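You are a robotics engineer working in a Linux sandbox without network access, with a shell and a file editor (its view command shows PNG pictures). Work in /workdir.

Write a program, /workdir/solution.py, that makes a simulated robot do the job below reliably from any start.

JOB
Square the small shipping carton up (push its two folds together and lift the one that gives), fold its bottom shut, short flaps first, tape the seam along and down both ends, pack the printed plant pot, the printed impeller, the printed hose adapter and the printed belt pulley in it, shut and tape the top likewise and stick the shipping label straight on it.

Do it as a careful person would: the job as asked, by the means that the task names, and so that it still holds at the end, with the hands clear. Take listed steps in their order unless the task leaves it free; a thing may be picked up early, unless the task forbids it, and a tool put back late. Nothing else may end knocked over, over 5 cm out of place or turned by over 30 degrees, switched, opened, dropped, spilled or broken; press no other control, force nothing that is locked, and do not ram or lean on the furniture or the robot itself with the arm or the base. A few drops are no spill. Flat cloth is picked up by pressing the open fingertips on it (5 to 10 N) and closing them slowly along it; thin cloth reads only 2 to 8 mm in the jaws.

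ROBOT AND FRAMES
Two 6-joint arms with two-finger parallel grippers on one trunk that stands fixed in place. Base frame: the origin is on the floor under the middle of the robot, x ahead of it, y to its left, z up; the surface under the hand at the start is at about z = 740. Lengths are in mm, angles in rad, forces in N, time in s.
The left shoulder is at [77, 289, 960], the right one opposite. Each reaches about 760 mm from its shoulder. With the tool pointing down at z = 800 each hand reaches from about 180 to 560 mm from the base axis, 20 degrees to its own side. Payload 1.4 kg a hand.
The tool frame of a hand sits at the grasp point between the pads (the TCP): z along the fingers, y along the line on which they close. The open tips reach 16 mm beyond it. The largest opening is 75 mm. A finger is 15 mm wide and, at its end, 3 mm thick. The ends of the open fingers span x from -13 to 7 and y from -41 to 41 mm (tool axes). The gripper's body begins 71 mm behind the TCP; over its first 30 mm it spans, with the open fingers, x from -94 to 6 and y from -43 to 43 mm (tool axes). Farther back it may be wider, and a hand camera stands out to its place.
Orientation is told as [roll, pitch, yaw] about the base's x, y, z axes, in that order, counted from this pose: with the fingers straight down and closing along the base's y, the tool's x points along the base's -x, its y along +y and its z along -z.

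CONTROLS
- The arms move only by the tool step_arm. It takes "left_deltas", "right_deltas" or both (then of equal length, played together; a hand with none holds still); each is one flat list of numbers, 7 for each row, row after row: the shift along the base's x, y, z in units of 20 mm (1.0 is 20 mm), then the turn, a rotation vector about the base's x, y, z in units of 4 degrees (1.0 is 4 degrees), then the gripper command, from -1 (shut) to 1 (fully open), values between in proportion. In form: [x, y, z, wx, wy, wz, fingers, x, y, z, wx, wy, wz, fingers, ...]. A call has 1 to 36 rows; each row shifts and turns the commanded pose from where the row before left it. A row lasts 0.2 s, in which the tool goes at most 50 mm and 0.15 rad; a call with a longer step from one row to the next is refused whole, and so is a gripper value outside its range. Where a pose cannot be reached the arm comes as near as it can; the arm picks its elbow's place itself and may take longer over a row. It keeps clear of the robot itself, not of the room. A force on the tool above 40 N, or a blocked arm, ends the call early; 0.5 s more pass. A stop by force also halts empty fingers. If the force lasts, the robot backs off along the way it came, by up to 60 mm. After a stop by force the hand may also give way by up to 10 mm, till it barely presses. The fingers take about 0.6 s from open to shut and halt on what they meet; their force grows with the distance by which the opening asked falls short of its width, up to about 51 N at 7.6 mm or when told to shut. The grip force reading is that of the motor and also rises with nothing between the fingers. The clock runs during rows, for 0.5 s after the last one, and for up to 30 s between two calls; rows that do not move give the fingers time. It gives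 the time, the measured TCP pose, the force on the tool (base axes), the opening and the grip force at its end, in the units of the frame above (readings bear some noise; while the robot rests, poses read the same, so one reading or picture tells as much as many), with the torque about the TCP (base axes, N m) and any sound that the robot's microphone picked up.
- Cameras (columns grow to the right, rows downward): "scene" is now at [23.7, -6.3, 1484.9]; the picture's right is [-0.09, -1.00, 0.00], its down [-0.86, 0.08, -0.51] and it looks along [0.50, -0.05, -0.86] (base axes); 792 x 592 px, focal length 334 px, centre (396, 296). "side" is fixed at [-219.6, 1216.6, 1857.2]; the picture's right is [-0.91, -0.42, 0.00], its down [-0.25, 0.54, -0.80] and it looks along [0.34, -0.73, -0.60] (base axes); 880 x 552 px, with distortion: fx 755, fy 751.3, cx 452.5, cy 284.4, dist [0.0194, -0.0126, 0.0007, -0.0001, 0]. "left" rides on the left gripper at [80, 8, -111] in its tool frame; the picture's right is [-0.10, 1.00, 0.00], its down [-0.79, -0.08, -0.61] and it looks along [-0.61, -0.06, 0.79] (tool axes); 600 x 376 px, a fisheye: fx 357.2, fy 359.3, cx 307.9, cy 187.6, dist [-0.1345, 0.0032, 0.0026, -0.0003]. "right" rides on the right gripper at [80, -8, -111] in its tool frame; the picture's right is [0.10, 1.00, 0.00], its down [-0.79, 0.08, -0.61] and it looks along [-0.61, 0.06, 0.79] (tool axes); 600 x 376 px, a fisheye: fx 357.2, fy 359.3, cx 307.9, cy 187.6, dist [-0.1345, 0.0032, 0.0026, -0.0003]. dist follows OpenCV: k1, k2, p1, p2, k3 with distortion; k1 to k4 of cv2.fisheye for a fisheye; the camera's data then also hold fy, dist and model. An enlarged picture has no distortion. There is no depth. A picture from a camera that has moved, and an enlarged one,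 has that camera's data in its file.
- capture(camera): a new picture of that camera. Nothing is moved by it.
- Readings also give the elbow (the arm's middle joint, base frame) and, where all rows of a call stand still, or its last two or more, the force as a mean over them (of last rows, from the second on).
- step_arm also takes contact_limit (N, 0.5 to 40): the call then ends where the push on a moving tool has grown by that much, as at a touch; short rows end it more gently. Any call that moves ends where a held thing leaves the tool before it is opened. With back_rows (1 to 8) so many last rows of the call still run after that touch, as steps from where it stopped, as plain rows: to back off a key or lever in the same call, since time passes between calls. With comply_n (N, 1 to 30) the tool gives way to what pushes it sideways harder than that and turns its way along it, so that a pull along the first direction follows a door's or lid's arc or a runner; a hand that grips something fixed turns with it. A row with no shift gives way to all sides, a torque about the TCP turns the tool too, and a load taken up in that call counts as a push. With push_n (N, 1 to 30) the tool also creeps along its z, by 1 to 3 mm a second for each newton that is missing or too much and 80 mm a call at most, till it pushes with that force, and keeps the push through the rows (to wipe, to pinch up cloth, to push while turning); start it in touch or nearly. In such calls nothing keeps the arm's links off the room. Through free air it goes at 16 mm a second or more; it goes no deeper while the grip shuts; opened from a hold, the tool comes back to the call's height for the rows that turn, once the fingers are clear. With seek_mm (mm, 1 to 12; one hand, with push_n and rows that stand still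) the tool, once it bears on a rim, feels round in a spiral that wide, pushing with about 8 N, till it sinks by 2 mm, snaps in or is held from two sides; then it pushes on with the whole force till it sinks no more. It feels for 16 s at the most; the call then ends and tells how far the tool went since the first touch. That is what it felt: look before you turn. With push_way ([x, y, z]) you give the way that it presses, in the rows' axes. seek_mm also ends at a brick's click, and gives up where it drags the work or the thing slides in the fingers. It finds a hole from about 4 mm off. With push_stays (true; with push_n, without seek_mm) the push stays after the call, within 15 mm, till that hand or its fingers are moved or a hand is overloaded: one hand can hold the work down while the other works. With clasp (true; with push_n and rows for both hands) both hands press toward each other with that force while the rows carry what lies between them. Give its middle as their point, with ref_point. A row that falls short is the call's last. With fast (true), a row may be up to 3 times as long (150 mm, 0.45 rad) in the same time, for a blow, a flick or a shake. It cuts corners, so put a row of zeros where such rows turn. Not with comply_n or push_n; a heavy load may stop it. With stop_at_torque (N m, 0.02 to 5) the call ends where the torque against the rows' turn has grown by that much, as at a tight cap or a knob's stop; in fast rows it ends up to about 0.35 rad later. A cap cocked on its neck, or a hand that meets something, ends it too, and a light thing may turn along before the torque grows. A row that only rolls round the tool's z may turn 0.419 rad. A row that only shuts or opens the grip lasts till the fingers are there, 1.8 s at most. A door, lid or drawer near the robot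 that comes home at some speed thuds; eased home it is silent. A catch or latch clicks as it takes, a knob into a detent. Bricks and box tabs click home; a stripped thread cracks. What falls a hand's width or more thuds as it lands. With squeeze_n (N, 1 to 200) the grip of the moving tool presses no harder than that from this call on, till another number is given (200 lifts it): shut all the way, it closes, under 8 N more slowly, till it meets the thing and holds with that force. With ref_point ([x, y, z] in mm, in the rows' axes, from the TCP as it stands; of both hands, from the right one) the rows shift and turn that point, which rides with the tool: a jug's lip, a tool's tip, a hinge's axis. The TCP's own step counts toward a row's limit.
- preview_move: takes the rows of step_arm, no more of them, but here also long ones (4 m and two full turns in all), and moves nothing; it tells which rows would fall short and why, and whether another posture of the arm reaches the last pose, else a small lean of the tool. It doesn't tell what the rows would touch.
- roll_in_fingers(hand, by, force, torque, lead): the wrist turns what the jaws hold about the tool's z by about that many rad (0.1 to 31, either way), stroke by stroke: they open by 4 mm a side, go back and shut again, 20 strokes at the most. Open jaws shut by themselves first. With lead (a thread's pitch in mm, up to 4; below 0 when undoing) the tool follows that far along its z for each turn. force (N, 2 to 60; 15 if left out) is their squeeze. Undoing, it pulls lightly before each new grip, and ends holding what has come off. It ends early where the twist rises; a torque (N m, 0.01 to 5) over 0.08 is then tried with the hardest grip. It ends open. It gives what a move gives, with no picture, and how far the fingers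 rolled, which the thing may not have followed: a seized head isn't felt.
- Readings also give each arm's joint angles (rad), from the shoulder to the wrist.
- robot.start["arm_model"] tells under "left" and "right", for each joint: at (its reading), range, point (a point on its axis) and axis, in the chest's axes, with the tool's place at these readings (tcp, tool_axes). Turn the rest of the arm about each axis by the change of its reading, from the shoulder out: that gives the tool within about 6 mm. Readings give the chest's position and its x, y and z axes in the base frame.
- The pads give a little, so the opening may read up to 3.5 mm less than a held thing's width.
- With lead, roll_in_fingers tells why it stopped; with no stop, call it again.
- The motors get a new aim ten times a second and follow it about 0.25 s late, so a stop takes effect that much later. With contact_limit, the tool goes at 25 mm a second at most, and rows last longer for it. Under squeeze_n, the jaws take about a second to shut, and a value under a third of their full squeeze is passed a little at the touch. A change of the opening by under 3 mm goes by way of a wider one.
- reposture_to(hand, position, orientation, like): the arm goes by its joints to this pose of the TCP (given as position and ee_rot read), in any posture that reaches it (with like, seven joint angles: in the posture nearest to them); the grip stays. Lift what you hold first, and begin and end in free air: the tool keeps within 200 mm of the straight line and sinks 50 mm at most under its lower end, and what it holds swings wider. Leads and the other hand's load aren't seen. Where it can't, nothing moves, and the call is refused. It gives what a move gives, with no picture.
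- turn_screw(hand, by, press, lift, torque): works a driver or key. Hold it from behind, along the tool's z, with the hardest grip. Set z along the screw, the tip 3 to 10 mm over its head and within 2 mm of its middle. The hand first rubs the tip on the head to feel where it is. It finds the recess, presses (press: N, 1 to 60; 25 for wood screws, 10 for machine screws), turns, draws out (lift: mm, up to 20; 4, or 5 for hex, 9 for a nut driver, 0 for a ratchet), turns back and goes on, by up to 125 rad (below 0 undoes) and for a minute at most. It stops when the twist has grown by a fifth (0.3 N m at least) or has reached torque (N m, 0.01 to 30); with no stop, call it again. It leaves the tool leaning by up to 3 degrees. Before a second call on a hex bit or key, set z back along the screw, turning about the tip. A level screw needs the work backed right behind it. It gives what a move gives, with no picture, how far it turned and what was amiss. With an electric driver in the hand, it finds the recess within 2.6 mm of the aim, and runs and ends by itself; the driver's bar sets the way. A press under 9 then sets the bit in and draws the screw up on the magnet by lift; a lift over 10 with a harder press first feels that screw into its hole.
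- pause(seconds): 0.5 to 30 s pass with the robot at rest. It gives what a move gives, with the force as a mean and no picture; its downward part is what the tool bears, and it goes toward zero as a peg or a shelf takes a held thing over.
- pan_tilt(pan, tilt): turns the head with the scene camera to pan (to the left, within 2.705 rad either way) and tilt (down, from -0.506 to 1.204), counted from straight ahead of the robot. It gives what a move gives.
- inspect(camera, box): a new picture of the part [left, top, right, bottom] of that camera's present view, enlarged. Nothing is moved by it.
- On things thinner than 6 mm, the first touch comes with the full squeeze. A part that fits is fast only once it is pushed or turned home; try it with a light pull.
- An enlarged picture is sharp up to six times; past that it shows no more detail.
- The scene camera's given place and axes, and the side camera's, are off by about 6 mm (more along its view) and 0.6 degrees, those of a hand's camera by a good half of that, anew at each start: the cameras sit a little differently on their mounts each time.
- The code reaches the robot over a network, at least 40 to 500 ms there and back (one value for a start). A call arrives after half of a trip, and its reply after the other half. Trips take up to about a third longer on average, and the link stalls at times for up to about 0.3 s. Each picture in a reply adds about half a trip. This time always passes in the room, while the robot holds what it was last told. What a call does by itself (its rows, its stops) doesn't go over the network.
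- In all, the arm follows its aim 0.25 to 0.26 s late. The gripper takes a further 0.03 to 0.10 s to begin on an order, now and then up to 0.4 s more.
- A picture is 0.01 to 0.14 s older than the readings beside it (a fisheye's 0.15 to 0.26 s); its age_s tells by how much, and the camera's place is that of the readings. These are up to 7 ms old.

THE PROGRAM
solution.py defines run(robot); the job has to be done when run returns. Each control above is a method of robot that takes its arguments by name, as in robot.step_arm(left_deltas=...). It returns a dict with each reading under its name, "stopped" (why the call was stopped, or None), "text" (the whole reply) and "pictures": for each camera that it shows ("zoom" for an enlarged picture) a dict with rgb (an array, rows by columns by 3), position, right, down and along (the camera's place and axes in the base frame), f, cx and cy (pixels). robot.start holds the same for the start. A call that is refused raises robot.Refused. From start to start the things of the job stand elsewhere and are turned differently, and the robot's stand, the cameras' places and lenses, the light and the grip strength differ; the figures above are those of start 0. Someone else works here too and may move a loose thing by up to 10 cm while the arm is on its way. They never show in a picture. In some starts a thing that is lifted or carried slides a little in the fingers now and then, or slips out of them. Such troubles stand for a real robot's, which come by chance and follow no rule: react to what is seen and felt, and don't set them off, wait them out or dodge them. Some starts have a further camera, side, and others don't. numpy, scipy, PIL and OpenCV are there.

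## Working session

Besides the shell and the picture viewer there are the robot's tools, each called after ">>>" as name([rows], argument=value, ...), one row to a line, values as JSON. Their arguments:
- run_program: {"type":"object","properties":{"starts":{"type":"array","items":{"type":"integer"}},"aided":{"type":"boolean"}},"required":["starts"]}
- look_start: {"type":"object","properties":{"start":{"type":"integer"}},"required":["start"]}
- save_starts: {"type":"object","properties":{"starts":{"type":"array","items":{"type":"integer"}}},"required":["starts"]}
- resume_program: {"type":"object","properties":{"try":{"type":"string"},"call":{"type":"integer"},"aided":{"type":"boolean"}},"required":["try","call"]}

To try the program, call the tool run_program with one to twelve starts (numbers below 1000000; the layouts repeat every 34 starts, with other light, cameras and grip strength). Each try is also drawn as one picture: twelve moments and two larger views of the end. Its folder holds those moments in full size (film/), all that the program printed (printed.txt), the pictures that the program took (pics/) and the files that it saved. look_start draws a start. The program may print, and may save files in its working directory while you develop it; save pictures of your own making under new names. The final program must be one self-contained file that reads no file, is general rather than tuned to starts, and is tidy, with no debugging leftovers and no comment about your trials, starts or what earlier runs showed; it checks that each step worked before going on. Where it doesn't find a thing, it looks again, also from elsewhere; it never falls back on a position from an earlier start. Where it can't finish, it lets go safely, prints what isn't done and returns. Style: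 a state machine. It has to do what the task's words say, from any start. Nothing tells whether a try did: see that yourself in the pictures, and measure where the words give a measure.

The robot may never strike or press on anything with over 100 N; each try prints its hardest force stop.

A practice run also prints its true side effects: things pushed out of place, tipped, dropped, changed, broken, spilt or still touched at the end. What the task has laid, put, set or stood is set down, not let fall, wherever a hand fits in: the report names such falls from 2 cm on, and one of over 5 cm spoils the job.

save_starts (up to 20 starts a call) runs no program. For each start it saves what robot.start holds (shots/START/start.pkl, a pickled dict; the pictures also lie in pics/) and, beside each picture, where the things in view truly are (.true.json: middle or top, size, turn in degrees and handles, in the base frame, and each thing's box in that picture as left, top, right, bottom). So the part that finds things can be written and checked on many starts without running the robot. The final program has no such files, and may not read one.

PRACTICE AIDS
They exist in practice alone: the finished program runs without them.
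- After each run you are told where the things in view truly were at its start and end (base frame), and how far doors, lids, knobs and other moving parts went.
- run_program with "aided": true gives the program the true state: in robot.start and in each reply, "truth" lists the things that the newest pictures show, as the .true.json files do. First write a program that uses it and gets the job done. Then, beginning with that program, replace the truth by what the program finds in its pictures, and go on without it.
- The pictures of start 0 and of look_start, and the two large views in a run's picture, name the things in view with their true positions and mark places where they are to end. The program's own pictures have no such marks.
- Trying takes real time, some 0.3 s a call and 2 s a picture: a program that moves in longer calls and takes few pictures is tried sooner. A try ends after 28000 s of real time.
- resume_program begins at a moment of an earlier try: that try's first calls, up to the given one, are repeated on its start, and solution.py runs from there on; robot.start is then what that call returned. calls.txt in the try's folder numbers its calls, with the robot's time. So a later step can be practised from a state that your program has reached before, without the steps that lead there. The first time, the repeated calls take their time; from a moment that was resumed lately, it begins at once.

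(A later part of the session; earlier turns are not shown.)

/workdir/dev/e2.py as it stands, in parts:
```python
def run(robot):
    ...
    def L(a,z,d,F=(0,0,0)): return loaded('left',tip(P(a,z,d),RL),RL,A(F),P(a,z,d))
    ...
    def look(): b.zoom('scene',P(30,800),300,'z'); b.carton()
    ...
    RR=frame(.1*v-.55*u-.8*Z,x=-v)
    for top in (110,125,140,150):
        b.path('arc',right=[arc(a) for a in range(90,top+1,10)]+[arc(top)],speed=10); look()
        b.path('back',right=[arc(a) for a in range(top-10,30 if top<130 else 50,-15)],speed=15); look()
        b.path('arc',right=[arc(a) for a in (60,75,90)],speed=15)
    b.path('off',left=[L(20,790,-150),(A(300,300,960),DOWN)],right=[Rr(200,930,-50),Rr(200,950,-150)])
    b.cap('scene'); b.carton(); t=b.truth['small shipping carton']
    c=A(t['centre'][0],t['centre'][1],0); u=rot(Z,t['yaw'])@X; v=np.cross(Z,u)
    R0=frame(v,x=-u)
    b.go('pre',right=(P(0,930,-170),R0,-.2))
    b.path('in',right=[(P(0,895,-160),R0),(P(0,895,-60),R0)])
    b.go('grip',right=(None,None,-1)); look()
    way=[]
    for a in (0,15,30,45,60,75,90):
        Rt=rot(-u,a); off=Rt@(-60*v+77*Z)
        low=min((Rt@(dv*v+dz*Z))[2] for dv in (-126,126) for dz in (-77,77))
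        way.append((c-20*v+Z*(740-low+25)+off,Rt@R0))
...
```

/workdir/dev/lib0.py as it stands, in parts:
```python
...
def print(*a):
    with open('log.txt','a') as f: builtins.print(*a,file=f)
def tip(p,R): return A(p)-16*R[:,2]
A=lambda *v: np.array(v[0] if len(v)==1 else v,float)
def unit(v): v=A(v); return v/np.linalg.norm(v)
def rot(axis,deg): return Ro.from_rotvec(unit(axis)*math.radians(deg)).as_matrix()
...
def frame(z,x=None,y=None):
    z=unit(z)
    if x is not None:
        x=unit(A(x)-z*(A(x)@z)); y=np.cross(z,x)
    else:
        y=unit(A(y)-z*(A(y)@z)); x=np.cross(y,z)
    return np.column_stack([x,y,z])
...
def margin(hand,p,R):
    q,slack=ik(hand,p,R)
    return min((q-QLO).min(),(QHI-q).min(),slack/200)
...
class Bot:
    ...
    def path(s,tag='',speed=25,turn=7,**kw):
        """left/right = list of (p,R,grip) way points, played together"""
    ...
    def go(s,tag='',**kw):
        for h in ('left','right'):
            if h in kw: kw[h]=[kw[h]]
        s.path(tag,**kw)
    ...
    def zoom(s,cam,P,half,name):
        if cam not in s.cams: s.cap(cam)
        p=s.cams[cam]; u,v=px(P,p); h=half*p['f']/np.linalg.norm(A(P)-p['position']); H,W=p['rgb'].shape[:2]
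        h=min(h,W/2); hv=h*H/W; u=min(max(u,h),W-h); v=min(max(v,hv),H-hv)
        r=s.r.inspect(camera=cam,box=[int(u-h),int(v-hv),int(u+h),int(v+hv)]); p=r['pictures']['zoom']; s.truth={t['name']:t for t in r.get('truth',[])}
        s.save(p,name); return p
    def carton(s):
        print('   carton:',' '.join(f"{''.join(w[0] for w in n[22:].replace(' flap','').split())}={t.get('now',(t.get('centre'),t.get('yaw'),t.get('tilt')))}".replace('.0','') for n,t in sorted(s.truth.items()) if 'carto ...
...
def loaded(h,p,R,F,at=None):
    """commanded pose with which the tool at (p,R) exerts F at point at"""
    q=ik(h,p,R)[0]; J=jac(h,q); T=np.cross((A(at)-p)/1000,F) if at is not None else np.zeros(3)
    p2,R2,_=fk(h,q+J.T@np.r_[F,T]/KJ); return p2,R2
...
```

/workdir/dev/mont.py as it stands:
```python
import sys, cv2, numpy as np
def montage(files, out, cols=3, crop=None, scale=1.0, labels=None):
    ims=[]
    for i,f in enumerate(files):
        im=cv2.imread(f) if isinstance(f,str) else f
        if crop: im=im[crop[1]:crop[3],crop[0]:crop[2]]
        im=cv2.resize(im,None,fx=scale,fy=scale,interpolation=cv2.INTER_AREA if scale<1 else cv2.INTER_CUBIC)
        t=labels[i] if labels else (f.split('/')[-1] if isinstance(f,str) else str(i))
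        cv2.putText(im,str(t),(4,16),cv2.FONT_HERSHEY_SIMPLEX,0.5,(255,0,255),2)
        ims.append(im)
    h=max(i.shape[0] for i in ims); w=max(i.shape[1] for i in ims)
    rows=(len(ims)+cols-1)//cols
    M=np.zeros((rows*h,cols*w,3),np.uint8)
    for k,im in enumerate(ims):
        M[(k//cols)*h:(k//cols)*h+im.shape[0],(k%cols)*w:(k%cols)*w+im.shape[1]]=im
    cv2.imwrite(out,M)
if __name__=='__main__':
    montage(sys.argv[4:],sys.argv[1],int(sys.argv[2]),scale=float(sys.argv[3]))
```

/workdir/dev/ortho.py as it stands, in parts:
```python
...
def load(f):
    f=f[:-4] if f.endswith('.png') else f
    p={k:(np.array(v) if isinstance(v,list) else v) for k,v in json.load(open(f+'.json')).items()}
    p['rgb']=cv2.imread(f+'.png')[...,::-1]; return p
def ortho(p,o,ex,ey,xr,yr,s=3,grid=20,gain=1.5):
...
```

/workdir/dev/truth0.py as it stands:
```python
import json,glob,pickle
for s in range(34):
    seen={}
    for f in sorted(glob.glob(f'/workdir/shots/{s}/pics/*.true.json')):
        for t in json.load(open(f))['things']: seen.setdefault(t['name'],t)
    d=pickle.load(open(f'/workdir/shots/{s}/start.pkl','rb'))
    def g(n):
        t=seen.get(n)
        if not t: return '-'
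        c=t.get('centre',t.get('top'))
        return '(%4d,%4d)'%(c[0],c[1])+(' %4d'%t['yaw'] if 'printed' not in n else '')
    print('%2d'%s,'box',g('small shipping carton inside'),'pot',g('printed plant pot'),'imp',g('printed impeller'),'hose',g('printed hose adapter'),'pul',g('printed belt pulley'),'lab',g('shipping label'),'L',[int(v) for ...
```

View /workdir/view/a.png

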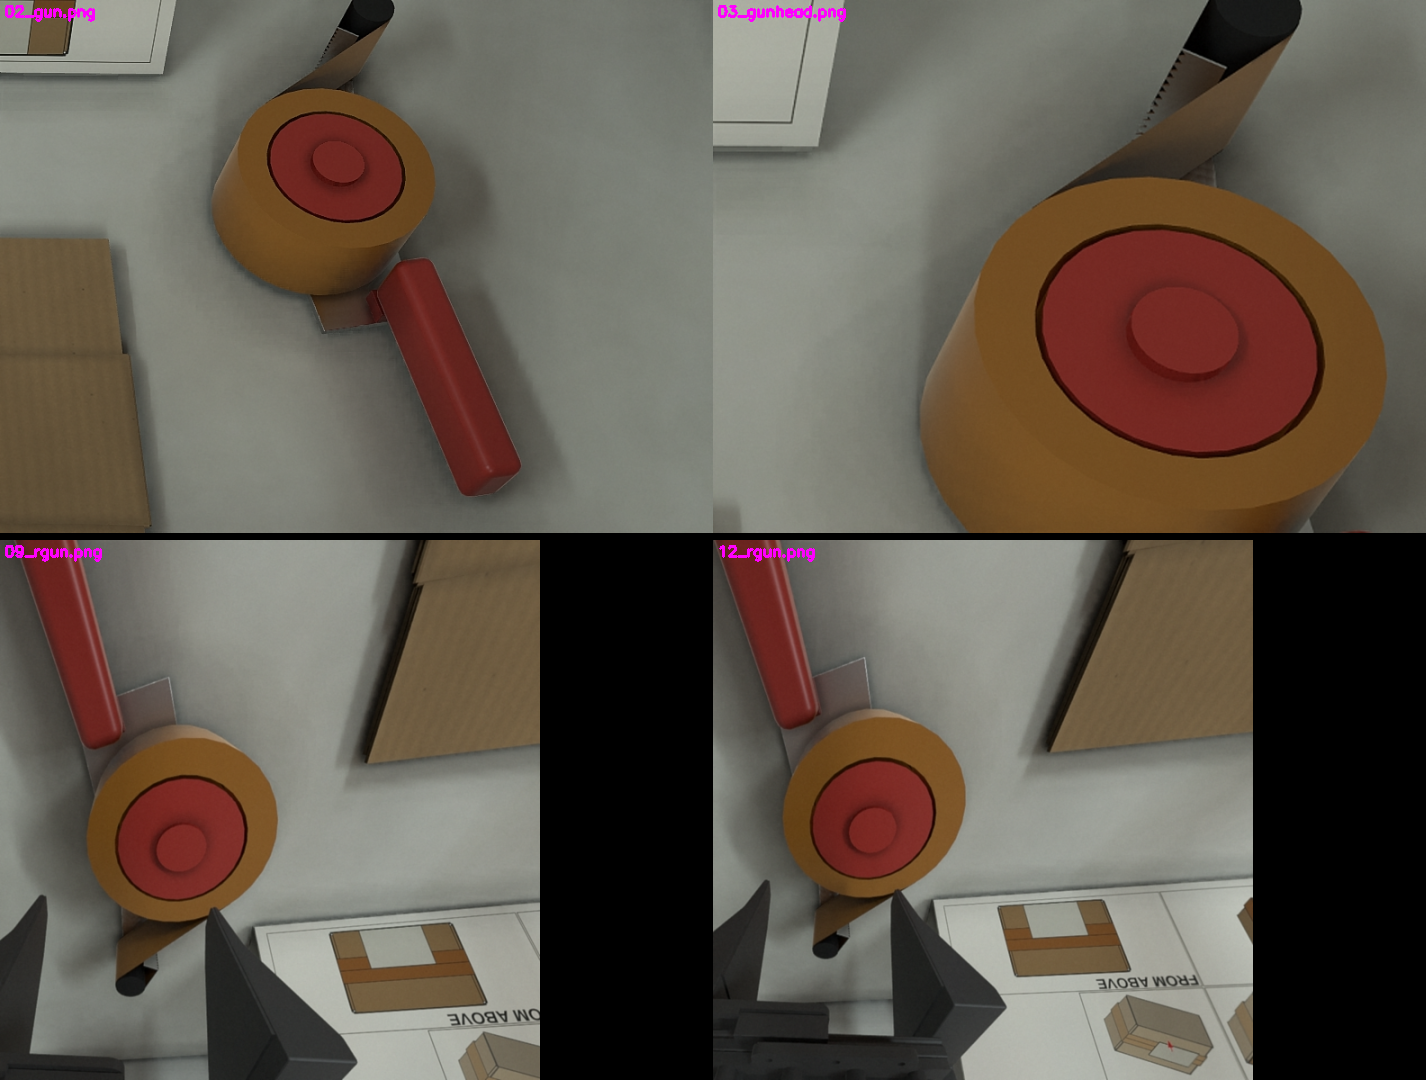

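```bash
cd /workdir; python3 dev/truth0.py | cut -c1-200 | head -40; cat > dev/s_gun.py <<'E'
import sys; sys.path.insert(0,'/workdir/dev')
from lib0 import *
from builtins import print
def grasp(al,flip,gx):
    z=A(math.sin(math.radians(al)),0,-math.cos(math.radians(al)))
    R=frame(z,y=(0,-1 if flip else 1,0))
    return A(gx-142,34,0),R
def tool(roller,t,lam,G):
    l=math.radians(lam); gx=-math.cos(l)*Z-math.sin(l)*t; gy=-math.cos(l)*t+math.sin(l)*Z
    Rg=np.column_stack([gx,gy,np.cross(gx,gy)])
    return roller+Rg@G[0],Rg@G[1]
def pathm(c,ang,H,G):
    t=rot(Z,ang)@X; c=A(*c,H); m=9
    for s,z,lam in ((-122,-50,-15),(-122,11,-15),(-60,11,10),(0,11,30),(60,11,45),(122,11,55),(122,-55,55),(122,-55,30)):
        m=min(m,margin('right',*tool(c+s*t+z*Z,t,lam,G)))
    return m
for flip in (0,1):
  for al in (-30,-15,0,15,30,45,60):
    G=grasp(al,flip,-40 if flip else -80); out=[]
    for x in (350,400,450,500):
        best=max((min(pathm((x,y),ang,H,G) for H in (850,922)),y,ang) for y in range(-250,151,50) for ang in range(-180,180,10))
        out.append('x%d: %.2f y%d a%d'%(x,*best))
    print(flip,al,' | '.join(out))
E
python3 dev/s_gun.py
```

```text
 0 box ( 364, -34)  -72 pot ( 387, 366) imp ( 389, 205) hose ( 301,-304) pul ( 286,-426) lab ( 524, 278)  -57 L [316, 111, 982] R [304, -137, 955] 959.9 []
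 1 box ( 347,  25)   -3 pot ( 328, 434) imp ( 262, 307) hose ( 394,-203) pul ( 313,-378) lab ( 364, 294)  -72 L [277, 184, 1015] R [266, -50, 955] 960.0 []
 2 box ( 410,  63)  -83 pot ( 372, 417) imp ( 326, 281) hose ( 308,-216) pul ( 347,-343) lab ( 501, 313)  -60 L [374, 265, 954] R [270, -37, 983] 960.2 []
 3 box ( 476,  24) -102 pot ( 420, 312) imp ( 529, 199) hose ( 406,-279) pul ( 431,-377) lab ( 636, 269)  -54 L [315, 535, 955] R [314, -110, 990] 960.0 []
 4 box ( 445,  47) -114 pot ( 419, 220) imp ( 504, 391) hose ( 356,-278) pul ( 362,-364) lab ( 663, 262)  -16 L [342, 190, 955] R [307, -127, 954] 960.0 []
 5 box ( 459, -21)  -96 pot ( 554, 340) imp ( 500, 142) hose ( 450,-344) pul ( 471,-431) lab ( 618, 170)  -47 L [270, 454, 953] R [309, -123, 984] 959.9 []
 6 box ( 356,  94)  -95 pot ( 284, 305) imp ( 260, 405) hose ( 389,-214) pul ( 286,-284) lab ( 550, 304)  -46 L [328, 217, 954] R [268, -46, 954] 960.0 []
 7 box ( 487,-267) -134 pot ( 695,  33) imp ( 581, -79) hose ( 204,-374) pul ( 158,-466) lab ( 765,-141)  -66 L [313, 356, 954] R [346, -335, 954] 959.8 []
 8 box ( 380, -34)  -79 pot ( 364, 359) imp ( 611, 130) hose ( 311,-262) pul ( 319,-412) lab ( 567, 278)  -43 L [331, 518, 954] R [358, -164, 954] 960.0 []
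 9 box ( 335,  35)  -90 pot ( 262, 386) imp ( 272, 264) hose ( 229,-287) pul ( 264,-362) lab ( 492, 257)  -45 L [332, 212, 954] R [315, -110, 954] 960.0 []
10 box ( 412, -32)  -58 pot ( 410, 309) imp ( 358, 207) hose ( 365,-257) pul ( 350,-423) lab ( 613, 323)  -10 L [326, 525, 956] R [301, -139, 955] 960.1 []
11 box ( 385,  35)  -90 pot ( 314, 305) imp ( 428, 319) hose ( 330,-281) pul ( 325,-386) lab ( 542, 257)  -45 L [305, 551, 955] R [319, -94, 954] 959.9 []
12 box ( 402,  87)  -88 pot ( 481, 465) imp ( 414, 333) hose ( 433,-208) pul ( 403,-368) lab ( 600, 331)  -46 L [271, 578, 955] R [267, -48, 978] 960.0 []
13 box ( 394,  13)  -80 pot ( 398, 216) imp ( 641, -32) hose ( 408,-299) pul ( 387,-452) lab ( 581, 215)  -23 L [269, 451, 987] R [341, -196, 954] 960.0 []
14 box ( 462,  49)  -78 pot ( 425, 374) imp ( 378, 241) hose ( 444,-263) pul ( 408,-430) lab ( 545, 311)  -74 L [293, 161, 1001] R [321, -98, 954] 960.1 []
15 box ( 435,  85)  -90 pot ( 341, 229) imp ( 431, 282) hose ( 349,-258) pul ( 324,-354) lab ( 592, 307)  -45 L [322, 226, 1007] R [262, -75, 984] 959.8 []
16 box ( 472,  84) -101 pot ( 428, 347) imp ( 437, 246) hose ( 360,-237) pul ( 372,-363) lab ( 573, 331)  -36 L [289, 566, 955] R [322, -84, 954] 960.1 []
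17 box ( 432,  97)  -98 pot ( 361, 273) imp ( 660,  44) hose ( 352,-256) pul ( 336,-368) lab ( 598, 307)  -72 L [324, 225, 998] R [257, -88, 993] 960.0 []
18 box ( 475,  79) -107 pot ( 477, 252) imp ( 330, 293) hose ( 352,-212) pul ( 385,-379) lab ( 592, 307)  -45 L [350, 247, 954] R [324, -77, 954] 960.0 []
19 box ( 447, 103) -124 pot ( 427, 298) imp ( 476, 411) hose ( 337,-349) pul ( 387,-463) lab ( 575, 345)  -73 L [288, 567, 956] R [260, -76, 1004] 960.1 []
20 box ( 409, -59) -119 pot ( 331, 324) imp ( 445, 156) hose ( 323,-382) pul ( 313,-454) lab ( 601, 238)  -37 L [277, 438, 953] R [297, -152, 1014] 960.1 []
21 box ( 385,  35)  -90 pot ( 374, 238) imp ( 607,  79) hose ( 350,-300) pul ( 330,-470) lab ( 542, 257)  -45 L [354, 170, 954] R [308, -130, 979] 960.1 []
22 box ( 421,  23)  -66 pot ( 586, 282) imp ( 455, 256) hose ( 480,-288) pul ( 510,-374) lab ( 714, 262)  -10 L [314, 542, 956] R [305, -133, 955] 959.8 []
23 box ( 485, 135)  -90 pot ( 489, 470) imp ( 428, 348) hose ( 440,-166) pul ( 398,-336) lab ( 642, 357)  -45 L [213, 512, 1016] R [268, -43, 954] 960.2 []
24 box ( 474,  64)  -98 pot ( 391, 275) imp ( 478, 306) hose ( 429,-217) pul ( 391,-346) lab ( 666, 308)  -15 L [327, 221, 955] R [324, -77, 954] 960.0 []
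25 box ( 402, -81)  -84 pot ( 392, 285) imp ( 353, 138) hose ( 292,-353) pul ( 299,-479) lab ( 535, 197)  -77 L [356, 479, 954] R [365, -271, 954] 959.9 []
26 box ( 474,  50)  -93 pot ( 489, 355) imp ( 524, 216) hose ( 419,-270) pul ( 456,-442) lab ( 664, 250)  -40 L [351, 177, 954] R [319, -96, 954] 960.2 []
27 box ( 460,  51)  -70 pot ( 436, 275) imp ( 541, 264) hose ( 397,-218) pul ( 378,-327) lab ( 712, 318)  -66 L [321, 229, 955] R [259, -86, 990] 960.0 []
28 box ( 340,  94)  -77 pot ( 390, 374) imp ( 305, 277) hose ( 370,-257) pul ( 317,-397) lab ( 544, 269)   -9 L [281, 179, 1015] R [271, -32, 954] 960.0 []
29 box ( 363,  24)  -96 pot ( 310, 241) imp ( 427, 212) hose ( 334,-298) pul ( 320,-457) lab ( 600, 269)  -28 L [259, 470, 982] R [304, -137, 975] 959.9 []
30 box ( 456,  47)  -92 pot ( 660, 181) imp ( 442, 273) hose ( 331,-218) pul ( 346,-390) lab ( 592, 307)  -45 L [284, 174, 1016] R [313, -114, 979] 959.9 ['red tape gun']
31 box ( 439,  98)  -80 pot ( 435, 426) imp ( 597, 308) hose ( 422,-204) pul ( 439,-329) lab ( 714, 372)  -83 L [272, 579, 956] R [268, -48, 1001] 960.0 []
32 box ( 485,  85)  -90 pot ( 456, 413) imp ( 458, 316) hose ( 439,-221) pul ( 422,-345) lab ( 642, 307)  -45 L [282, 569, 954] R [267, -54, 954] 960.1 []
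33 box ( 378,   1) -106 pot ( 387, 293) imp ( 388, 194) hose ( 340,-305) pul ( 306,-462) lab ( 581, 305)  -28 L [263, 466, 983] R [314, -111, 954] 960.2 []
0 -30 x350: -0.82 y50 a120 | x400: -0.83 y0 a110 | x450: -0.80 y150 a90 | x500: -0.76 y150 a80
0 -15 x350: -0.82 y0 a110 | x400: -0.83 y0 a110 | x450: -0.80 y150 a80 | x500: -0.76 y100 a70
0 0 x350: -0.91 y150 a170 | x400: -0.91 y-250 a40 | x450: -0.91 y-100 a50 | x500: -0.91 y-150 a40
0 15 x350: -0.33 y0 a-170 | x400: -0.35 y-100 a170 | x450: -0.42 y-50 a170 | x500: -0.35 y-150 a160
0 30 x350: -0.34 y-50 a-180 | x400: -0.36 y-100 a170 | x450: -0.40 y-200 a150 | x500: -0.41 y-250 a140
0 45 x350: -0.56 y-150 a170 | x400: -0.52 y-250 a150 | x450: -0.58 y-100 a160 | x500: -0.60 y-100 a150
0 60 x350: -0.66 y-100 a-180 | x400: -0.64 y-200 a160 | x450: -0.79 y-250 a140 | x500: -0.89 y-150 a150
1 -30 x350: -0.30 y150 a150 | x400: -0.27 y150 a150 | x450: -0.13 y150 a140 | x500: -0.03 y150 a140
1 -15 x350: 0.06 y150 a150 | x400: 0.10 y150 a140 | x450: 0.23 y150 a140 | x500: 0.29 y150 a140
1 0 x350: 0.45 y150 a150 | x400: 0.46 y100 a140 | x450: 0.50 y50 a130 | x500: 0.53 y50 a130
1 15 x350: 0.52 y50 a140 | x400: 0.52 y-100 a130 | x450: 0.56 y-150 a120 | x500: 0.56 y-150 a110
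1 30 x350: 0.38 y0 a140 | x400: 0.37 y-50 a130 | x450: 0.37 y-200 a110 | x500: 0.32 y-250 a100
1 45 x350: 0.06 y-50 a140 | x400: 0.09 y-250 a110 | x450: 0.05 y-200 a110 | x500: -0.07 y-250 a100
1 60 x350: -0.36 y-50 a150 | x400: -0.32 y-150 a130 | x450: -0.36 y-200 a120 | x500: -0.42 y-200 a110
```

```bash
cd /workdir; cat > /tmp/o.py <<'E'
import sys; sys.path.insert(0,'/workdir/dev')
from ortho import *
from mont import montage
ims=[];L=[]
for s in (0,1,7,9,22,30):
    p=load(f'shots/{s}/pics/000_scene'); ims.append(ortho(p,(0,0,740),-Y,X,(-700,1000),(0,1000),s=0.45,grid=100,gain=1.1)); L.append(s)
montage(ims,'view/a.png',2,labels=L)
E
python3 /tmp/o.py
```

```text
(no output)
```

View /workdir/view/a.png

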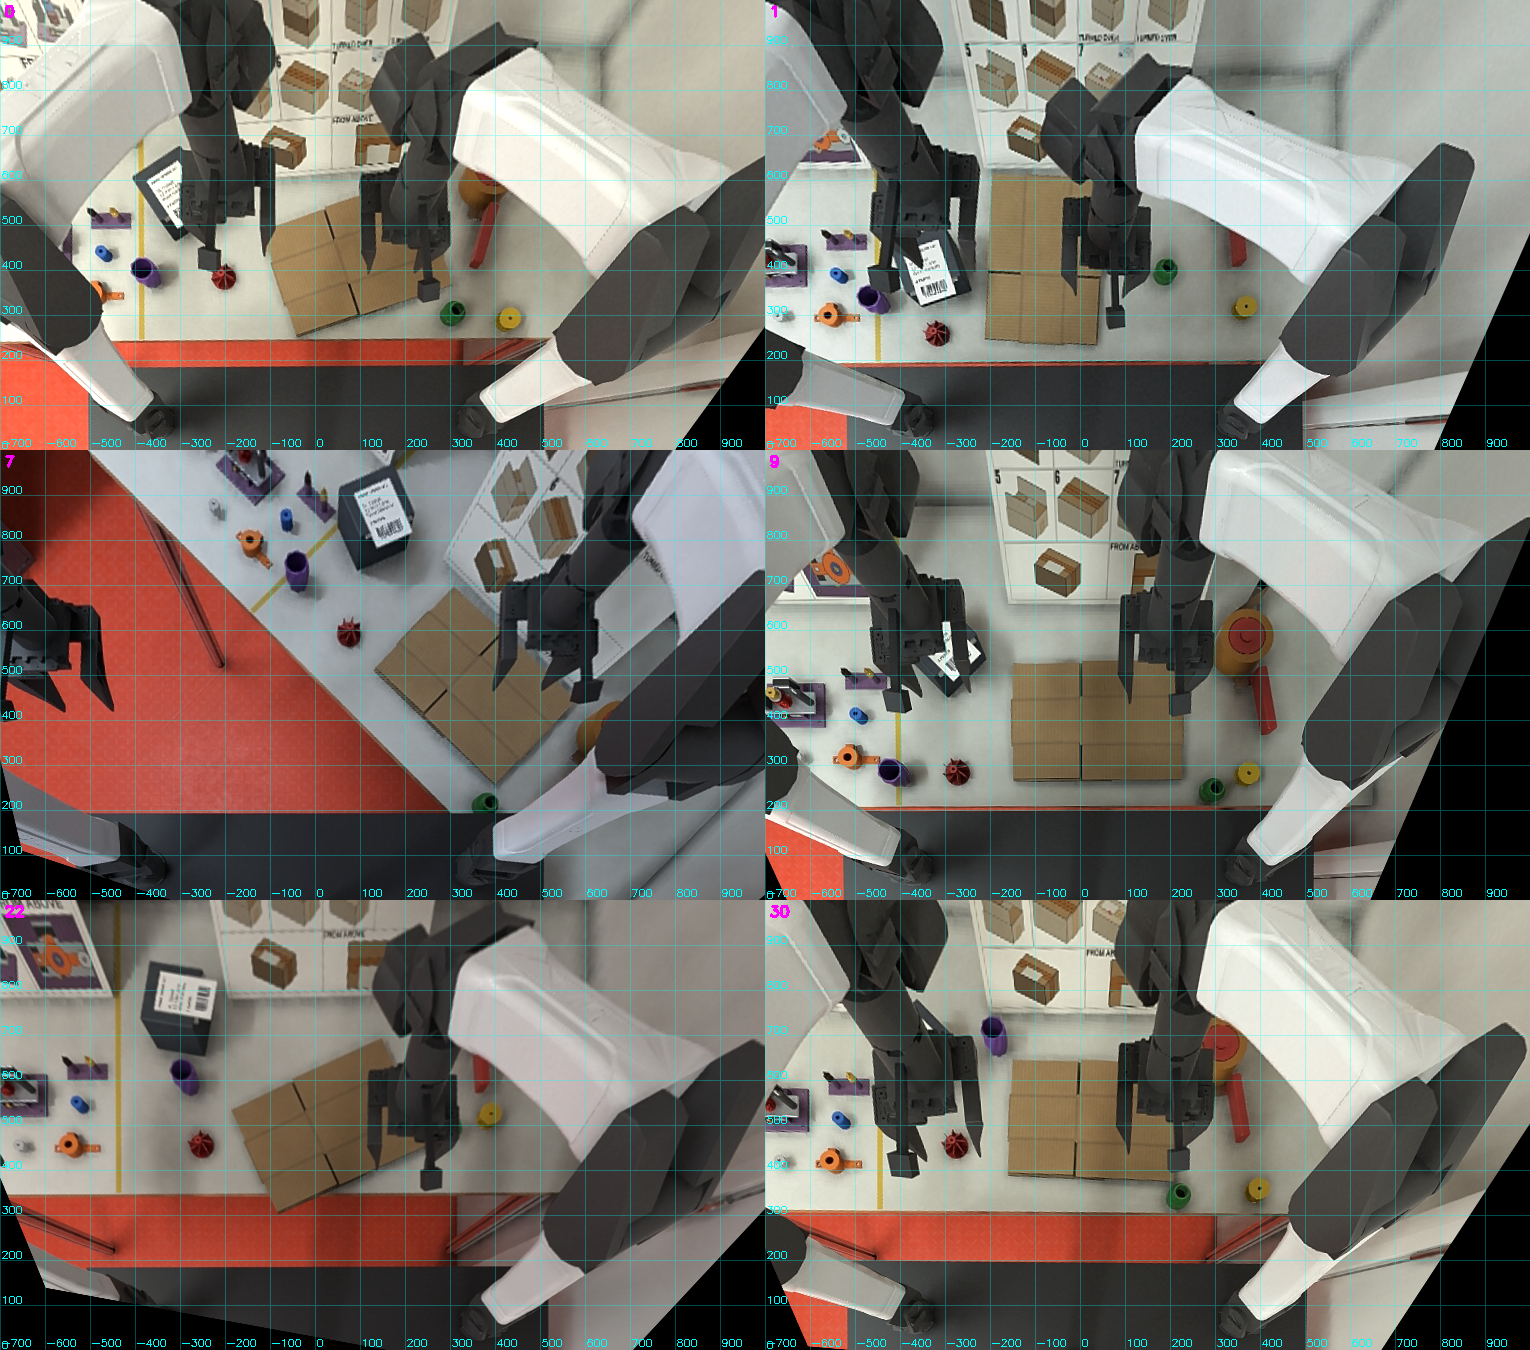

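```bash
cd /workdir; cat > dev/s_clasp.py <<'E'
import sys; sys.path.insert(0,'/workdir/dev')
from lib0 import *
from builtins import print
def clasp(h,c,u,Rt,beta,th0,inward,up=25):
    s=1 if h=='left' else -1; v=np.cross(Z,u); n=-s*u   # outward normal
    w=math.cos(math.radians(th0))*v-math.sin(math.radians(th0))*Z
    z=math.cos(math.radians(beta))*w-math.sin(math.radians(beta))*n
    R=Rt@frame(z,x=-n if inward else n)
    return tip(c+Rt@(112*n+up*Z),R),R
def mm(x,y,dl,beta,th0,inward,angs=(0,30,60,90)):
    u=rot(Z,-90+dl)@X; m=9
    for a in angs:
        z={0:818,30:890,60:900,90:870}[a]
        for h in ('left','right'): m=min(m,margin(h,*clasp(h,A(x,y,z),u,rot(-u,a),beta,th0,inward)))
    return m
for inward in (1,0):
  for beta in (40,50,60,70):
    for th0 in (0,15,30):
        print(inward,beta,th0,' | '.join(' '.join('%5.2f'%mm(x,0,dl,beta,th0,inward) for dl in (0,20,35)) for x in (380,420,460,500,540)))
E
python3 dev/s_clasp.py
```

```text
1 40 0 -0.80 -1.19 -1.09 | -0.58 -0.94 -0.94 | -0.40 -0.72 -0.77 | -0.24 -0.53 -0.60 | -0.09 -0.41 -0.77
1 40 15 -0.37 -0.85 -0.61 | -0.16 -0.57 -0.57 |  0.01 -0.37 -0.56 |  0.09 -0.43 -0.76 | -0.17 -0.63 -0.96
1 40 30  0.20 -0.56 -0.63 |  0.07 -0.56 -0.63 | -0.15 -0.56 -0.74 | -0.40 -0.62 -0.93 | -0.39 -0.82 -1.13
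1 50 0 -0.65 -1.16 -1.24 | -0.46 -0.89 -1.03 | -0.29 -0.66 -0.82 | -0.14 -0.47 -0.64 |  0.01 -0.45 -0.84
1 50 15 -0.26 -0.88 -0.95 | -0.07 -0.59 -0.73 |  0.08 -0.41 -0.63 |  0.15 -0.43 -0.79 | -0.13 -0.63 -0.99
1 50 30  0.22 -0.46 -0.76 |  0.17 -0.59 -0.72 | -0.01 -0.59 -0.72 | -0.37 -0.59 -0.92 | -0.36 -0.78 -1.12
1 60 0 -0.50 -1.03 -1.30 | -0.33 -0.78 -1.15 | -0.17 -0.57 -1.17 | -0.03 -0.39 -1.18 |  0.12 -0.51 -1.19
1 60 15 -0.14 -0.81 -1.13 |  0.03 -0.54 -0.84 |  0.17 -0.47 -0.78 |  0.20 -0.48 -0.81 | -0.09 -0.63 -1.01
1 60 30  0.28 -0.51 -0.99 |  0.27 -0.63 -0.96 |  0.11 -0.63 -0.93 | -0.14 -0.64 -0.91 | -0.33 -0.74 -1.10
1 70 0 -0.36 -0.87 -1.25 | -0.20 -0.64 -1.16 | -0.06 -0.45 -1.18 |  0.09 -0.46 -1.19 |  0.16 -0.58 -1.20
1 70 15 -0.03 -0.70 -1.14 |  0.13 -0.58 -0.98 |  0.27 -0.58 -0.96 |  0.24 -0.59 -0.95 |  0.04 -0.65 -1.04
1 70 30  0.31 -0.66 -1.02 |  0.31 -0.71 -0.95 |  0.22 -0.71 -0.97 |  0.02 -0.72 -0.98 | -0.30 -0.73 -1.08
0 40 0 -0.97 -0.88 -0.61 | -0.76 -0.75 -0.54 | -0.57 -0.60 -0.45 | -0.40 -0.46 -0.48 | -0.24 -0.38 -0.67
0 40 15 -0.50 -0.35 -0.50 | -0.29 -0.38 -0.50 | -0.11 -0.38 -0.54 | -0.16 -0.47 -0.73 | -0.24 -0.66 -0.93
0 40 30  0.08 -0.57 -0.66 | -0.14 -0.57 -0.66 | -0.38 -0.57 -0.77 | -0.38 -0.72 -0.96 | -0.51 -0.91 -1.16
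0 50 0 -0.97 -1.05 -0.78 | -0.73 -0.87 -0.69 | -0.54 -0.69 -0.58 | -0.36 -0.52 -0.55 | -0.21 -0.41 -0.75
0 50 15 -0.54 -0.66 -0.57 | -0.30 -0.48 -0.58 | -0.12 -0.43 -0.58 | -0.00 -0.47 -0.78 | -0.18 -0.67 -0.97
0 50 30  0.11 -0.60 -0.71 |  0.01 -0.60 -0.71 | -0.35 -0.60 -0.79 | -0.35 -0.70 -0.98 | -0.43 -0.90 -1.17
0 60 0 -0.89 -1.16 -0.97 | -0.66 -0.94 -0.84 | -0.47 -0.73 -0.91 | -0.30 -0.54 -1.15 | -0.15 -0.46 -1.16
0 60 15 -0.49 -0.90 -1.07 | -0.26 -0.64 -1.02 | -0.08 -0.51 -0.98 |  0.07 -0.51 -0.95 | -0.11 -0.68 -1.02
0 60 30  0.07 -0.66 -0.85 |  0.13 -0.66 -0.88 | -0.12 -0.67 -0.91 | -0.32 -0.68 -0.99 | -0.35 -0.88 -1.18
0 70 0 -0.76 -1.19 -1.14 | -0.55 -0.94 -0.97 | -0.37 -0.71 -1.15 | -0.21 -0.57 -1.16 | -0.06 -0.59 -1.17
0 70 15 -0.40 -1.01 -1.02 | -0.19 -0.71 -1.00 | -0.02 -0.64 -0.99 |  0.13 -0.65 -0.97 | -0.05 -0.71 -1.06
0 70 30  0.07 -0.76 -0.90 |  0.24 -0.76 -0.91 |  0.05 -0.77 -0.91 | -0.29 -0.77 -0.99 | -0.29 -0.86 -1.19
```

```bash
cd /workdir; cat > dev/s_clasp.py <<'E'
import sys; sys.path.insert(0,'/workdir/dev')
from lib0 import *
from builtins import print
import itertools
HP=A([[-92,y,z] for y in (-30,30) for z in (-56,-100)]+[[6,y,z] for y in (-43,43) for z in (-71,-100)]+[[93,y,z] for y in (-21,21) for z in (-98,-128)]+[[-44+29*math.cos(a),29*math.sin(a),z] for a in np.arange(8)*math.pi/4 for z in (-130,-200)])
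def clasp(h,c,u,s,beta,th0,cone,r0,axle,twist=90):
    sg=1 if h=='left' else -1; v=np.cross(Z,u); n=-sg*u
    w=math.cos(math.radians(th0))*v-math.sin(math.radians(th0))*Z
    z=math.cos(math.radians(beta))*w-math.sin(math.radians(beta))*n
    R=rot(-u,cone*s)@frame(z,x=-Z)@rot(Z,-sg*(r0+s*(twist-cone)/math.sin(math.radians(beta))))
    return tip(c+112*n+rot(-u,90*s)@(axle[0]*v+axle[1]*Z),R),R,n
def ev(h,x,y,dl,par):
    u=rot(Z,-90+dl)@X; m=9; low=1e9; gap=1e9
    for s,z in ((0,818),(.33,890),(.67,900),(1,866)):
        p,R,n=clasp(h,A(x,y,z),u,s,*par,(-30,15)); m=min(m,margin(h,p,R)); P=p+HP@R.T
        low=min(low,P[:,2].min()); gap=min(gap,((P-A(x,y,z))@n).min()-110)
    return m,low,gap
pars=list(itertools.product((50,60,70),(15,30,45,60,75),(0,30,60),range(-180,180,30)))
for x,dl in ((400,0),(460,0),(530,0),(460,30),(460,-30),(530,30),(530,-30)):
    res=[(ev('left',x,0,dl,p),p) for p in pars]
    res=[(round(e[0],2),round(e[1]),round(e[2]),p) for e,p in res if e[1]>815 and e[2]>8]
    print(x,dl,sorted(res)[::-1][:3])
E
python3 dev/s_clasp.py
```

```text
400 0 [(np.float64(0.58), 821, 16, (50, 60, 30, 30)), (np.float64(0.5), 853, 27, (50, 75, 30, 60)), (np.float64(0.49), 824, 52, (60, 60, 30, 60))]
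460 0 [(np.float64(0.49), 843, 29, (50, 60, 30, 60)), (np.float64(0.49), 824, 52, (60, 60, 30, 60)), (0.44, 821, 16, (50, 60, 30, 30))]
530 0 [(np.float64(0.35), 821, 16, (50, 60, 0, 30)), (0.34, 831, 40, (60, 75, 0, 60)), (0.28, 818, 70, (70, 60, 30, 90))]
460 30 [(np.float64(0.44), 844, 27, (50, 75, 60, 60)), (np.float64(0.4), 821, 16, (50, 60, 60, 30)), (np.float64(0.36), 831, 40, (60, 75, 60, 60))]
460 -30 [(0.26, 827, 28, (50, 45, 0, 60)), (0.23, 820, 29, (50, 30, 30, 90)), (np.float64(0.1), 846, 28, (50, 60, 0, 90))]
530 30 [(0.57, 821, 16, (50, 60, 60, 30)), (np.float64(0.51), 831, 17, (60, 75, 0, -60)), (np.float64(0.51), 831, 16, (60, 75, 30, -60))]
530 -30 [(-0.09, 827, 28, (50, 45, 0, 60)), (-0.13, 820, 29, (50, 30, 30, 90)), (np.float64(-0.15), 834, 29, (50, 45, 0, 90))]
```

```bash
cd /workdir; python3 - <<'E'
s=open('dev/e2.py').read()
s=s[:s.index("    R0=frame(v,x=-u)")]
s+='''    c0=c.copy()
    def clasp(h,c,u,s,gap,F,beta=50,th0=60,cone=30,r0=45,axle=(-30,15),twist=90):
        sg=1 if h=='left' else -1; v=np.cross(Z,u); n=-sg*u
        w=math.cos(math.radians(th0))*v-math.sin(math.radians(th0))*Z
        z=math.cos(math.radians(beta))*w-math.sin(math.radians(beta))*n
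        R=rot(-u,cone*s)@frame(z,x=-Z)@rot(Z,-sg*(r0+s*(twist-cone)/math.sin(math.radians(beta))))
        P=c+(113+gap)*n+rot(-u,90*s)@(axle[0]*v+axle[1]*Z)
        return loaded(h,tip(P,R),R,-F*n,P)
    def both(c,u,s,gap,F): return {h:clasp(h,c,u,s,gap,F) for h in ('left','right')}
    def seq(l): return {h:[w[h] for w in l] for h in ('left','right')}
    b.go('pre',**both(c+930*Z,u,0,45,0))
    b.go('down',**both(c+818*Z,u,0,25,0))
    b.go('squeeze',**both(c+818*Z,u,0,-2,6),speed=6); look()
    u1=-Y; c1=A(420,0,0)
    def hz(s): a=math.radians(90*s); return 740+77*math.cos(a)+127*math.sin(a)
    b.path('turn',**seq([both(c+(c1-c)*s+(hz(s)+20)*Z,unit(u+(u1-u)*s),s,-2,6) for s in (0,.17,.33,.5)]),speed=12,turn=5); look()
    b.path('turn',**seq([both(c+(c1-c)*s+(hz(s)+20)*Z,unit(u+(u1-u)*s),s,-2,6) for s in (.67,.83,1)]),speed=12,turn=5); look()
    b.go('set',**both(c1+864*Z,u1,1,-2,6),speed=5); look()
    b.go('let',**both(c1+864*Z,u1,1,30,0),speed=10); look()
    print({k:t for k,t in b.truth.items() if 'carton' in k})
'''
open('dev/e3.py','w').write(s)
E
./mk e3 011 33
```

```text
('011_start8',33)
20:45:02
```

>>> resume_program(try="011_start8", call=33, aided=true)

```text
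start 8: the program ran to its end; ended at 95 s after 12 calls; force stops 0; side effects: none; picture: runs/012_start8/film.png
truly, at the start (base frame, mm): small shipping carton middle [424.0, -26.0, 742.0], turned -79.0 degrees; printed plant pot middle [364.0, 359.0, 764.0], turned -7.0 degrees; small shipping carton inside top [380.0, -34.0, 818.0], turned -79.0 degrees; printed impeller middle [611.0, 130.0, 753.0], turned 91.0 degrees; printed hose adapter middle [311.0, -262.0, 759.0], turned 70.0 degrees; printed belt pulley middle [319.0, -412.0, 751.0], turned -21.0 degrees; shipping label middle [567.0, 278.0, 815.0], turned -43.0 degrees; small shipping carton back bottom flap middle [365.0, -190.0, 751.0], turned to 0.0 degrees (shut 90.0, open 0.0); cooling duct middle [355.0, 482.0, 750.0], turned -90.0 degrees; steel thumb nut middle [350.0, 600.0, 749.0], turned -90.0 degrees; small shipping carton back wall middle [452.0, -173.0, 751.0], turned to 178.0 degrees (shut 90.0, open 0.0); silicone heater cover middle [440.0, 470.0, 751.0], turned -90.0 degrees; small shipping carton front bottom flap middle [337.0, -43.0, 742.0], turned to 0.0 degrees (shut 90.0, open 0.0); small shipping carton left bottom flap middle [334.0, -7.0, 748.0], turned to 0.0 degrees (shut 90.0, open 0.0); clogged nozzle middle [520.0, 484.0, 764.0], turned -90.0 degrees; small shipping carton back top flap middle [539.0, -157.0, 751.0], turned to 0.0 degrees (shut 90.0, open 0.0)
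truly, at the end (base frame, mm): small shipping carton middle [314.0, 28.0, 866.0], turned -75.0 degrees; printed plant pot middle [364.0, 359.0, 764.0], turned -7.0 degrees; small shipping carton inside top [388.0, 48.0, 911.0], turned -75.0 degrees; printed impeller middle [611.0, 130.0, 753.0], turned 91.0 degrees; printed hose adapter middle [311.0, -262.0, 759.0], turned 70.0 degrees; printed belt pulley middle [319.0, -412.0, 751.0], turned -21.0 degrees; shipping label middle [567.0, 278.0, 815.0], turned -43.0 degrees; small shipping carton right wall middle [417.0, -94.0, 866.0], turned to 63.6 degrees (shut 90.0, open 0.0); small shipping carton right bottom flap middle [417.0, -94.0, 951.0], turned to -0.0 degrees (shut 90.0, open 0.0); small shipping carton left wall middle [361.0, 122.0, 866.0], turned to 63.6 degrees (shut 90.0, open 0.0); small shipping carton left bottom flap middle [361.0, 122.0, 951.0], turned to -0.0 degrees (shut 90.0, open 0.0); small shipping carton right top flap middle [417.0, -94.0, 782.0], turned to -0.0 degrees (shut 90.0, open 0.0); small shipping carton left top flap middle [361.0, 122.0, 782.0], turned to 0.0 degrees (shut 90.0, open 0.0); small shipping carton back wall middle [464.0, 0.0, 866.0], turned to 116.4 degrees (shut 90.0, open 0.0); small shipping carton back bottom flap middle [464.0, 0.0, 955.0], turned to 0.1 degrees (shut 90.0, open 0.0); small shipping carton front bottom flap middle [314.0, 28.0, 955.0], turned to 0.0 degrees (shut 90.0, open 0.0)
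truly, parts that move: small shipping carton back bottom flap turns from 90 (shut) to 0 (open) degrees: 0 at the start, 0 to 0.1 on the way, 0.1 at the end; small shipping carton back wall turns from 90 (shut) to 0 (open) degrees: 178 at the start, 91.4 to 178 on the way, 116.4 at the end; small shipping carton front bottom flap turns from 90 (shut) to 0 (open) degrees: 0 at the start, -0.1 to 0 on the way, 0 at the end; small shipping carton left bottom flap turns from 90 (shut) to 0 (open) degrees: 0 at the start, 0 to 0 on the way, -0 at the end; small shipping carton back top flap turns from 90 (shut) to 0 (open) degrees: 0 at the start, 0 to 0 on the way, 0 at the end; small shipping carton right bottom flap turns from 90 (shut) to 0 (open) degrees: -0 at the start, -0 to -0 on the way, -0 at the end; small shipping carton right wall turns from 90 (shut) to 0 (open) degrees: 88.5 at the start, 59 to 88.6 on the way, 63.6 at the end; small shipping carton right top flap turns from 90 (shut) to 0 (open) degrees: -0 at the start, -0 to -0 on the way, -0 at the end
```

```bash
cd /workdir; ./lg; d=$(ls -d runs/* | tail -1); python3 dev/mont.py view/a.png 3 0.6 $d/1[2-9]_z.png
```

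```text
runs/012_start8 20:46:37
==== live from call 33
   carton: =([446, 4, 742], -85, 0) bb=0.1 bw=91.4 lb=-0 lt=0 lw=88.6 rb=-0 rt=-0
#34 [78] pre | l 398,173,956 e 2,3,3 r 0,-1,1 F 3,2,2 w0.0 | r 427,-167,956 e 1,2,2 r 0,0,0 F 1,-1,1 w0.0 
#35 [80] down | l 400,152,846 e 2,2,4 r 0,-1,0 F 0,1,2 w0.0 | r 426,-146,846 e 2,2,4 r 0,0,0 F 0,-1,1 w0.0 
#36 [82] squeeze | l 400,124,850 e 4,16,-3 r 2,0,3 F -3,10,2 w0.0 | r 422,-120,848 e 11,-15,-3 r -2,-1,-3 F 1,-9,2 w0.0 
   carton: =([449, 9, 742], -86, 0) bb=0.1 bw=92.3 fb=0 lb=-0 lt=0 lw=87.7 rb=-0 rt=-0 rw=87.7
#38 [86] turn | l 413,128,942 e 4,17,-13 r 4,0,2 F -4,6,-2 w0.0 | r 425,-120,944 e 7,-14,-11 r -4,-1,-2 F -5,-6,-2 w0.0 
   carton: =([372, 15, 843], -87, 49) bb=0.1 bw=100.9 fb=0 lb=-0 lt=0 lw=79.1 rb=-0 rt=-0 rw=79.1
#40 [90] turn | l 433,119,929 e 2,9,-7 r 2,0,1 F 0,3,-2 w0.0 | r 435,-116,931 e 4,-7,-5 r -2,0,-1 F 7,-5,-1 w0.0 
   carton: =([325, 29, 873], -76, 87) bb=0.1 bw=119.2 fb=0 lb=-0 lt=0 lw=60.8 rb=-0 rt=-0 rw=60.8
#42 [92] set | l 434,114,922 e 4,5,10 r 0,-1,0 F 0,2,4 w0.0 | r 434,-110,919 e 4,-1,7 r -1,-1,-1 F 1,-3,3 w0.0 
   carton: =([318, 32, 866], -73, 90) bb=0.1 bw=121 fb=0 lb=-0 lt=0 lw=59 rb=-0 rt=-0 rw=59
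#44 [94] let | l 434,155,907 e -1,-1,2 r 0,0,0 F -4,-1,0 w0.0 | r 434,-151,907 e -1,4,3 r 0,0,0 F -3,2,-1 w0.0 
   carton: =([314, 28, 866], -75, 90) bb=0.1 bw=116.4 fb=0 lb=-0 lt=0 lw=63.6 rb=-0 rt=-0 rw=63.6
{'small shipping carton': {'name': 'small shipping carton', 'centre': [314.0, 28.0, 866.0], 'size': [220.0, 101.0, 4.0], 'yaw': -75.0, 'tilt': 90, 'foot_top_z': [816.0, 917.0]}, 'small shipping carton inside': {'name': 'small shipping carton inside', 'top': [3
```

View /workdir/view/a.png

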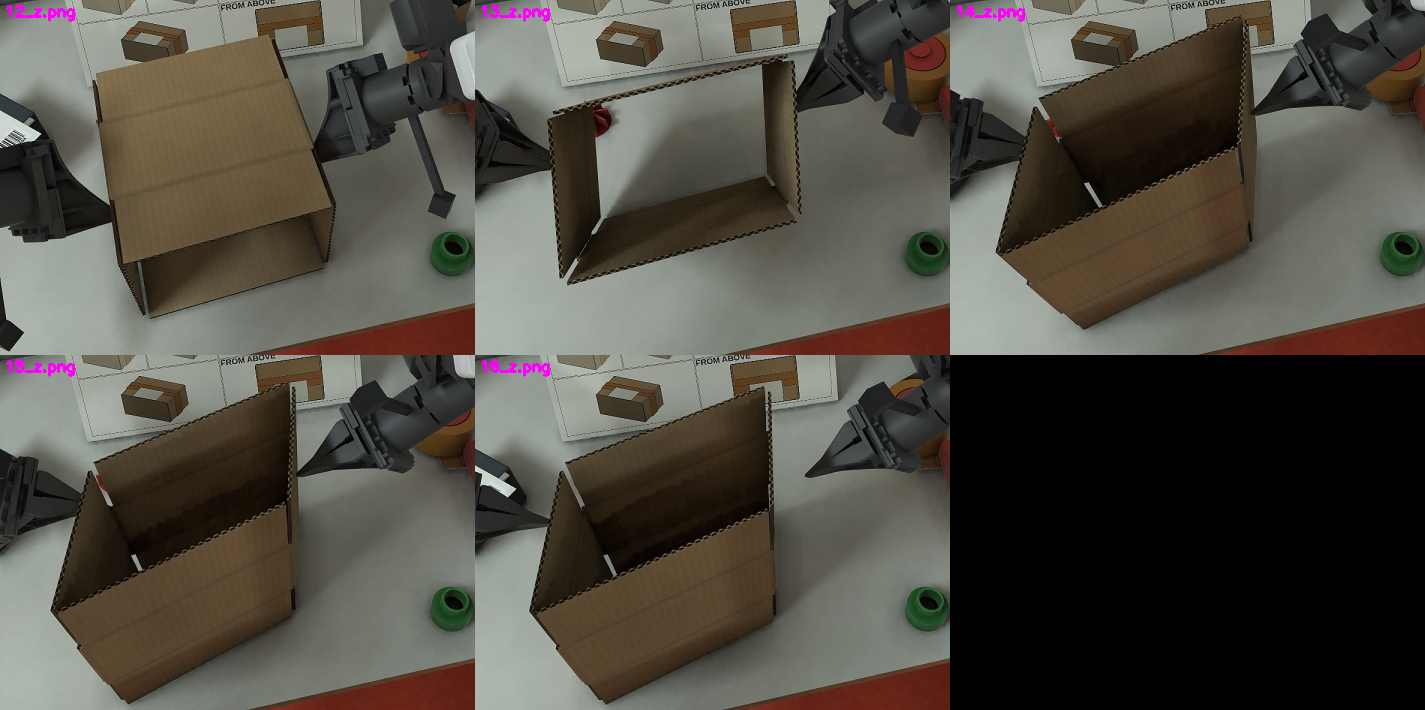

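```bash
cd /workdir; python3 - <<'E'
s=open('dev/e2.py').read()
s=s[:s.index("    R0=frame(v,x=-u)")]
s+='''    def clasp(h,c,u,s,gap,F,beta=62,th0=25,axle=(-10,15)):
        sg=1 if h=='left' else -1; v=np.cross(Z,u); n=-sg*u
        w=math.cos(math.radians(th0))*v-math.sin(math.radians(th0))*Z
        z=math.cos(math.radians(beta))*w-math.sin(math.radians(beta))*n
        R=rot(-u,90*s)@frame(z,x=-n)
        P=c+(113+gap)*n+rot(-u,90*s)@(axle[0]*v+axle[1]*Z)
        return loaded(h,tip(P,R),R,-F*n,P)+(.6,)
    def both(c,u,s,gap,F): return {h:clasp(h,c,u,s,gap,F) for h in ('left','right')}
    def seq(l): return {h:[w[h] for w in l] for h in ('left','right')}
    b.go('pre',**both(c+930*Z,u,0,45,0))
    b.go('down',**both(c+818*Z,u,0,25,0))
    b.go('squeeze',**both(c+818*Z,u,0,-2,5),speed=6); look()
    u1=-Y; c1=A(420,0,0)
    def hz(s): a=math.radians(90*s); return 740+77*math.cos(a)+127*math.sin(a)
    b.path('turn',**seq([both(c+(c1-c)*s+(hz(s)+20)*Z,unit(u+(u1-u)*s),s,-2,5) for s in (0,.17,.33,.5)]),speed=12,turn=5); look()
    b.path('turn',**seq([both(c+(c1-c)*s+(hz(s)+20)*Z,unit(u+(u1-u)*s),s,-2,5) for s in (.67,.83,1)]),speed=12,turn=5); look()
    b.go('set',**both(c1+866*Z,u1,1,-2,5),speed=5); look()
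    b.go('let',**both(c1+866*Z,u1,1,30,0),speed=10); look()
    T=b.truth; N='small shipping carton'
    l,r=A(T[N+' left wall']['centre']),A(T[N+' right wall']['centre']); c=(l+r)/2; c[2]=0; u=unit(r-l); v=np.cross(Z,u); print(c,u)
    def sf(h,ang,r=55,gap=0,F=1.5,tilt=30):
        n=(-1 if h=='left' else 1)*u; a=math.radians(ang); d=math.cos(a)*Z-math.sin(a)*n; m=math.cos(a)*n+math.sin(a)*Z
        R=frame(-math.cos(math.radians(tilt))*Z-math.sin(math.radians(tilt))*n,x=n)
        P=c+108.5*n+913*Z+r*d+(6+gap)*m
        return loaded(h,tip(P,R),R,-F*m,P)+(-1,)
    def bs(*a,**k): return {h:sf(h,*a,**k) for h in ('left','right')}
    def lk(): b.zoom('scene',c+880*Z,260,'z'); b.carton()
    b.go('pre',**bs(0,gap=30,F=0,tilt=50))
    for top in (60,90,120,150):
        b.path('fold',**seq([bs(a,tilt=max(25,50-a/3)) for a in range(0 if top==60 else top-90,top+1,15)]),speed=10); lk()
        b.path('back',**seq([bs(a,F=0,tilt=max(25,50-a/3)) for a in range(top-15,top-91,-15) if a>=0]),speed=15); lk()
'''
open('dev/e3.py','w').write(s)
E
./mk e3 011 33
```

```text
('011_start8',33)
20:47:49
```

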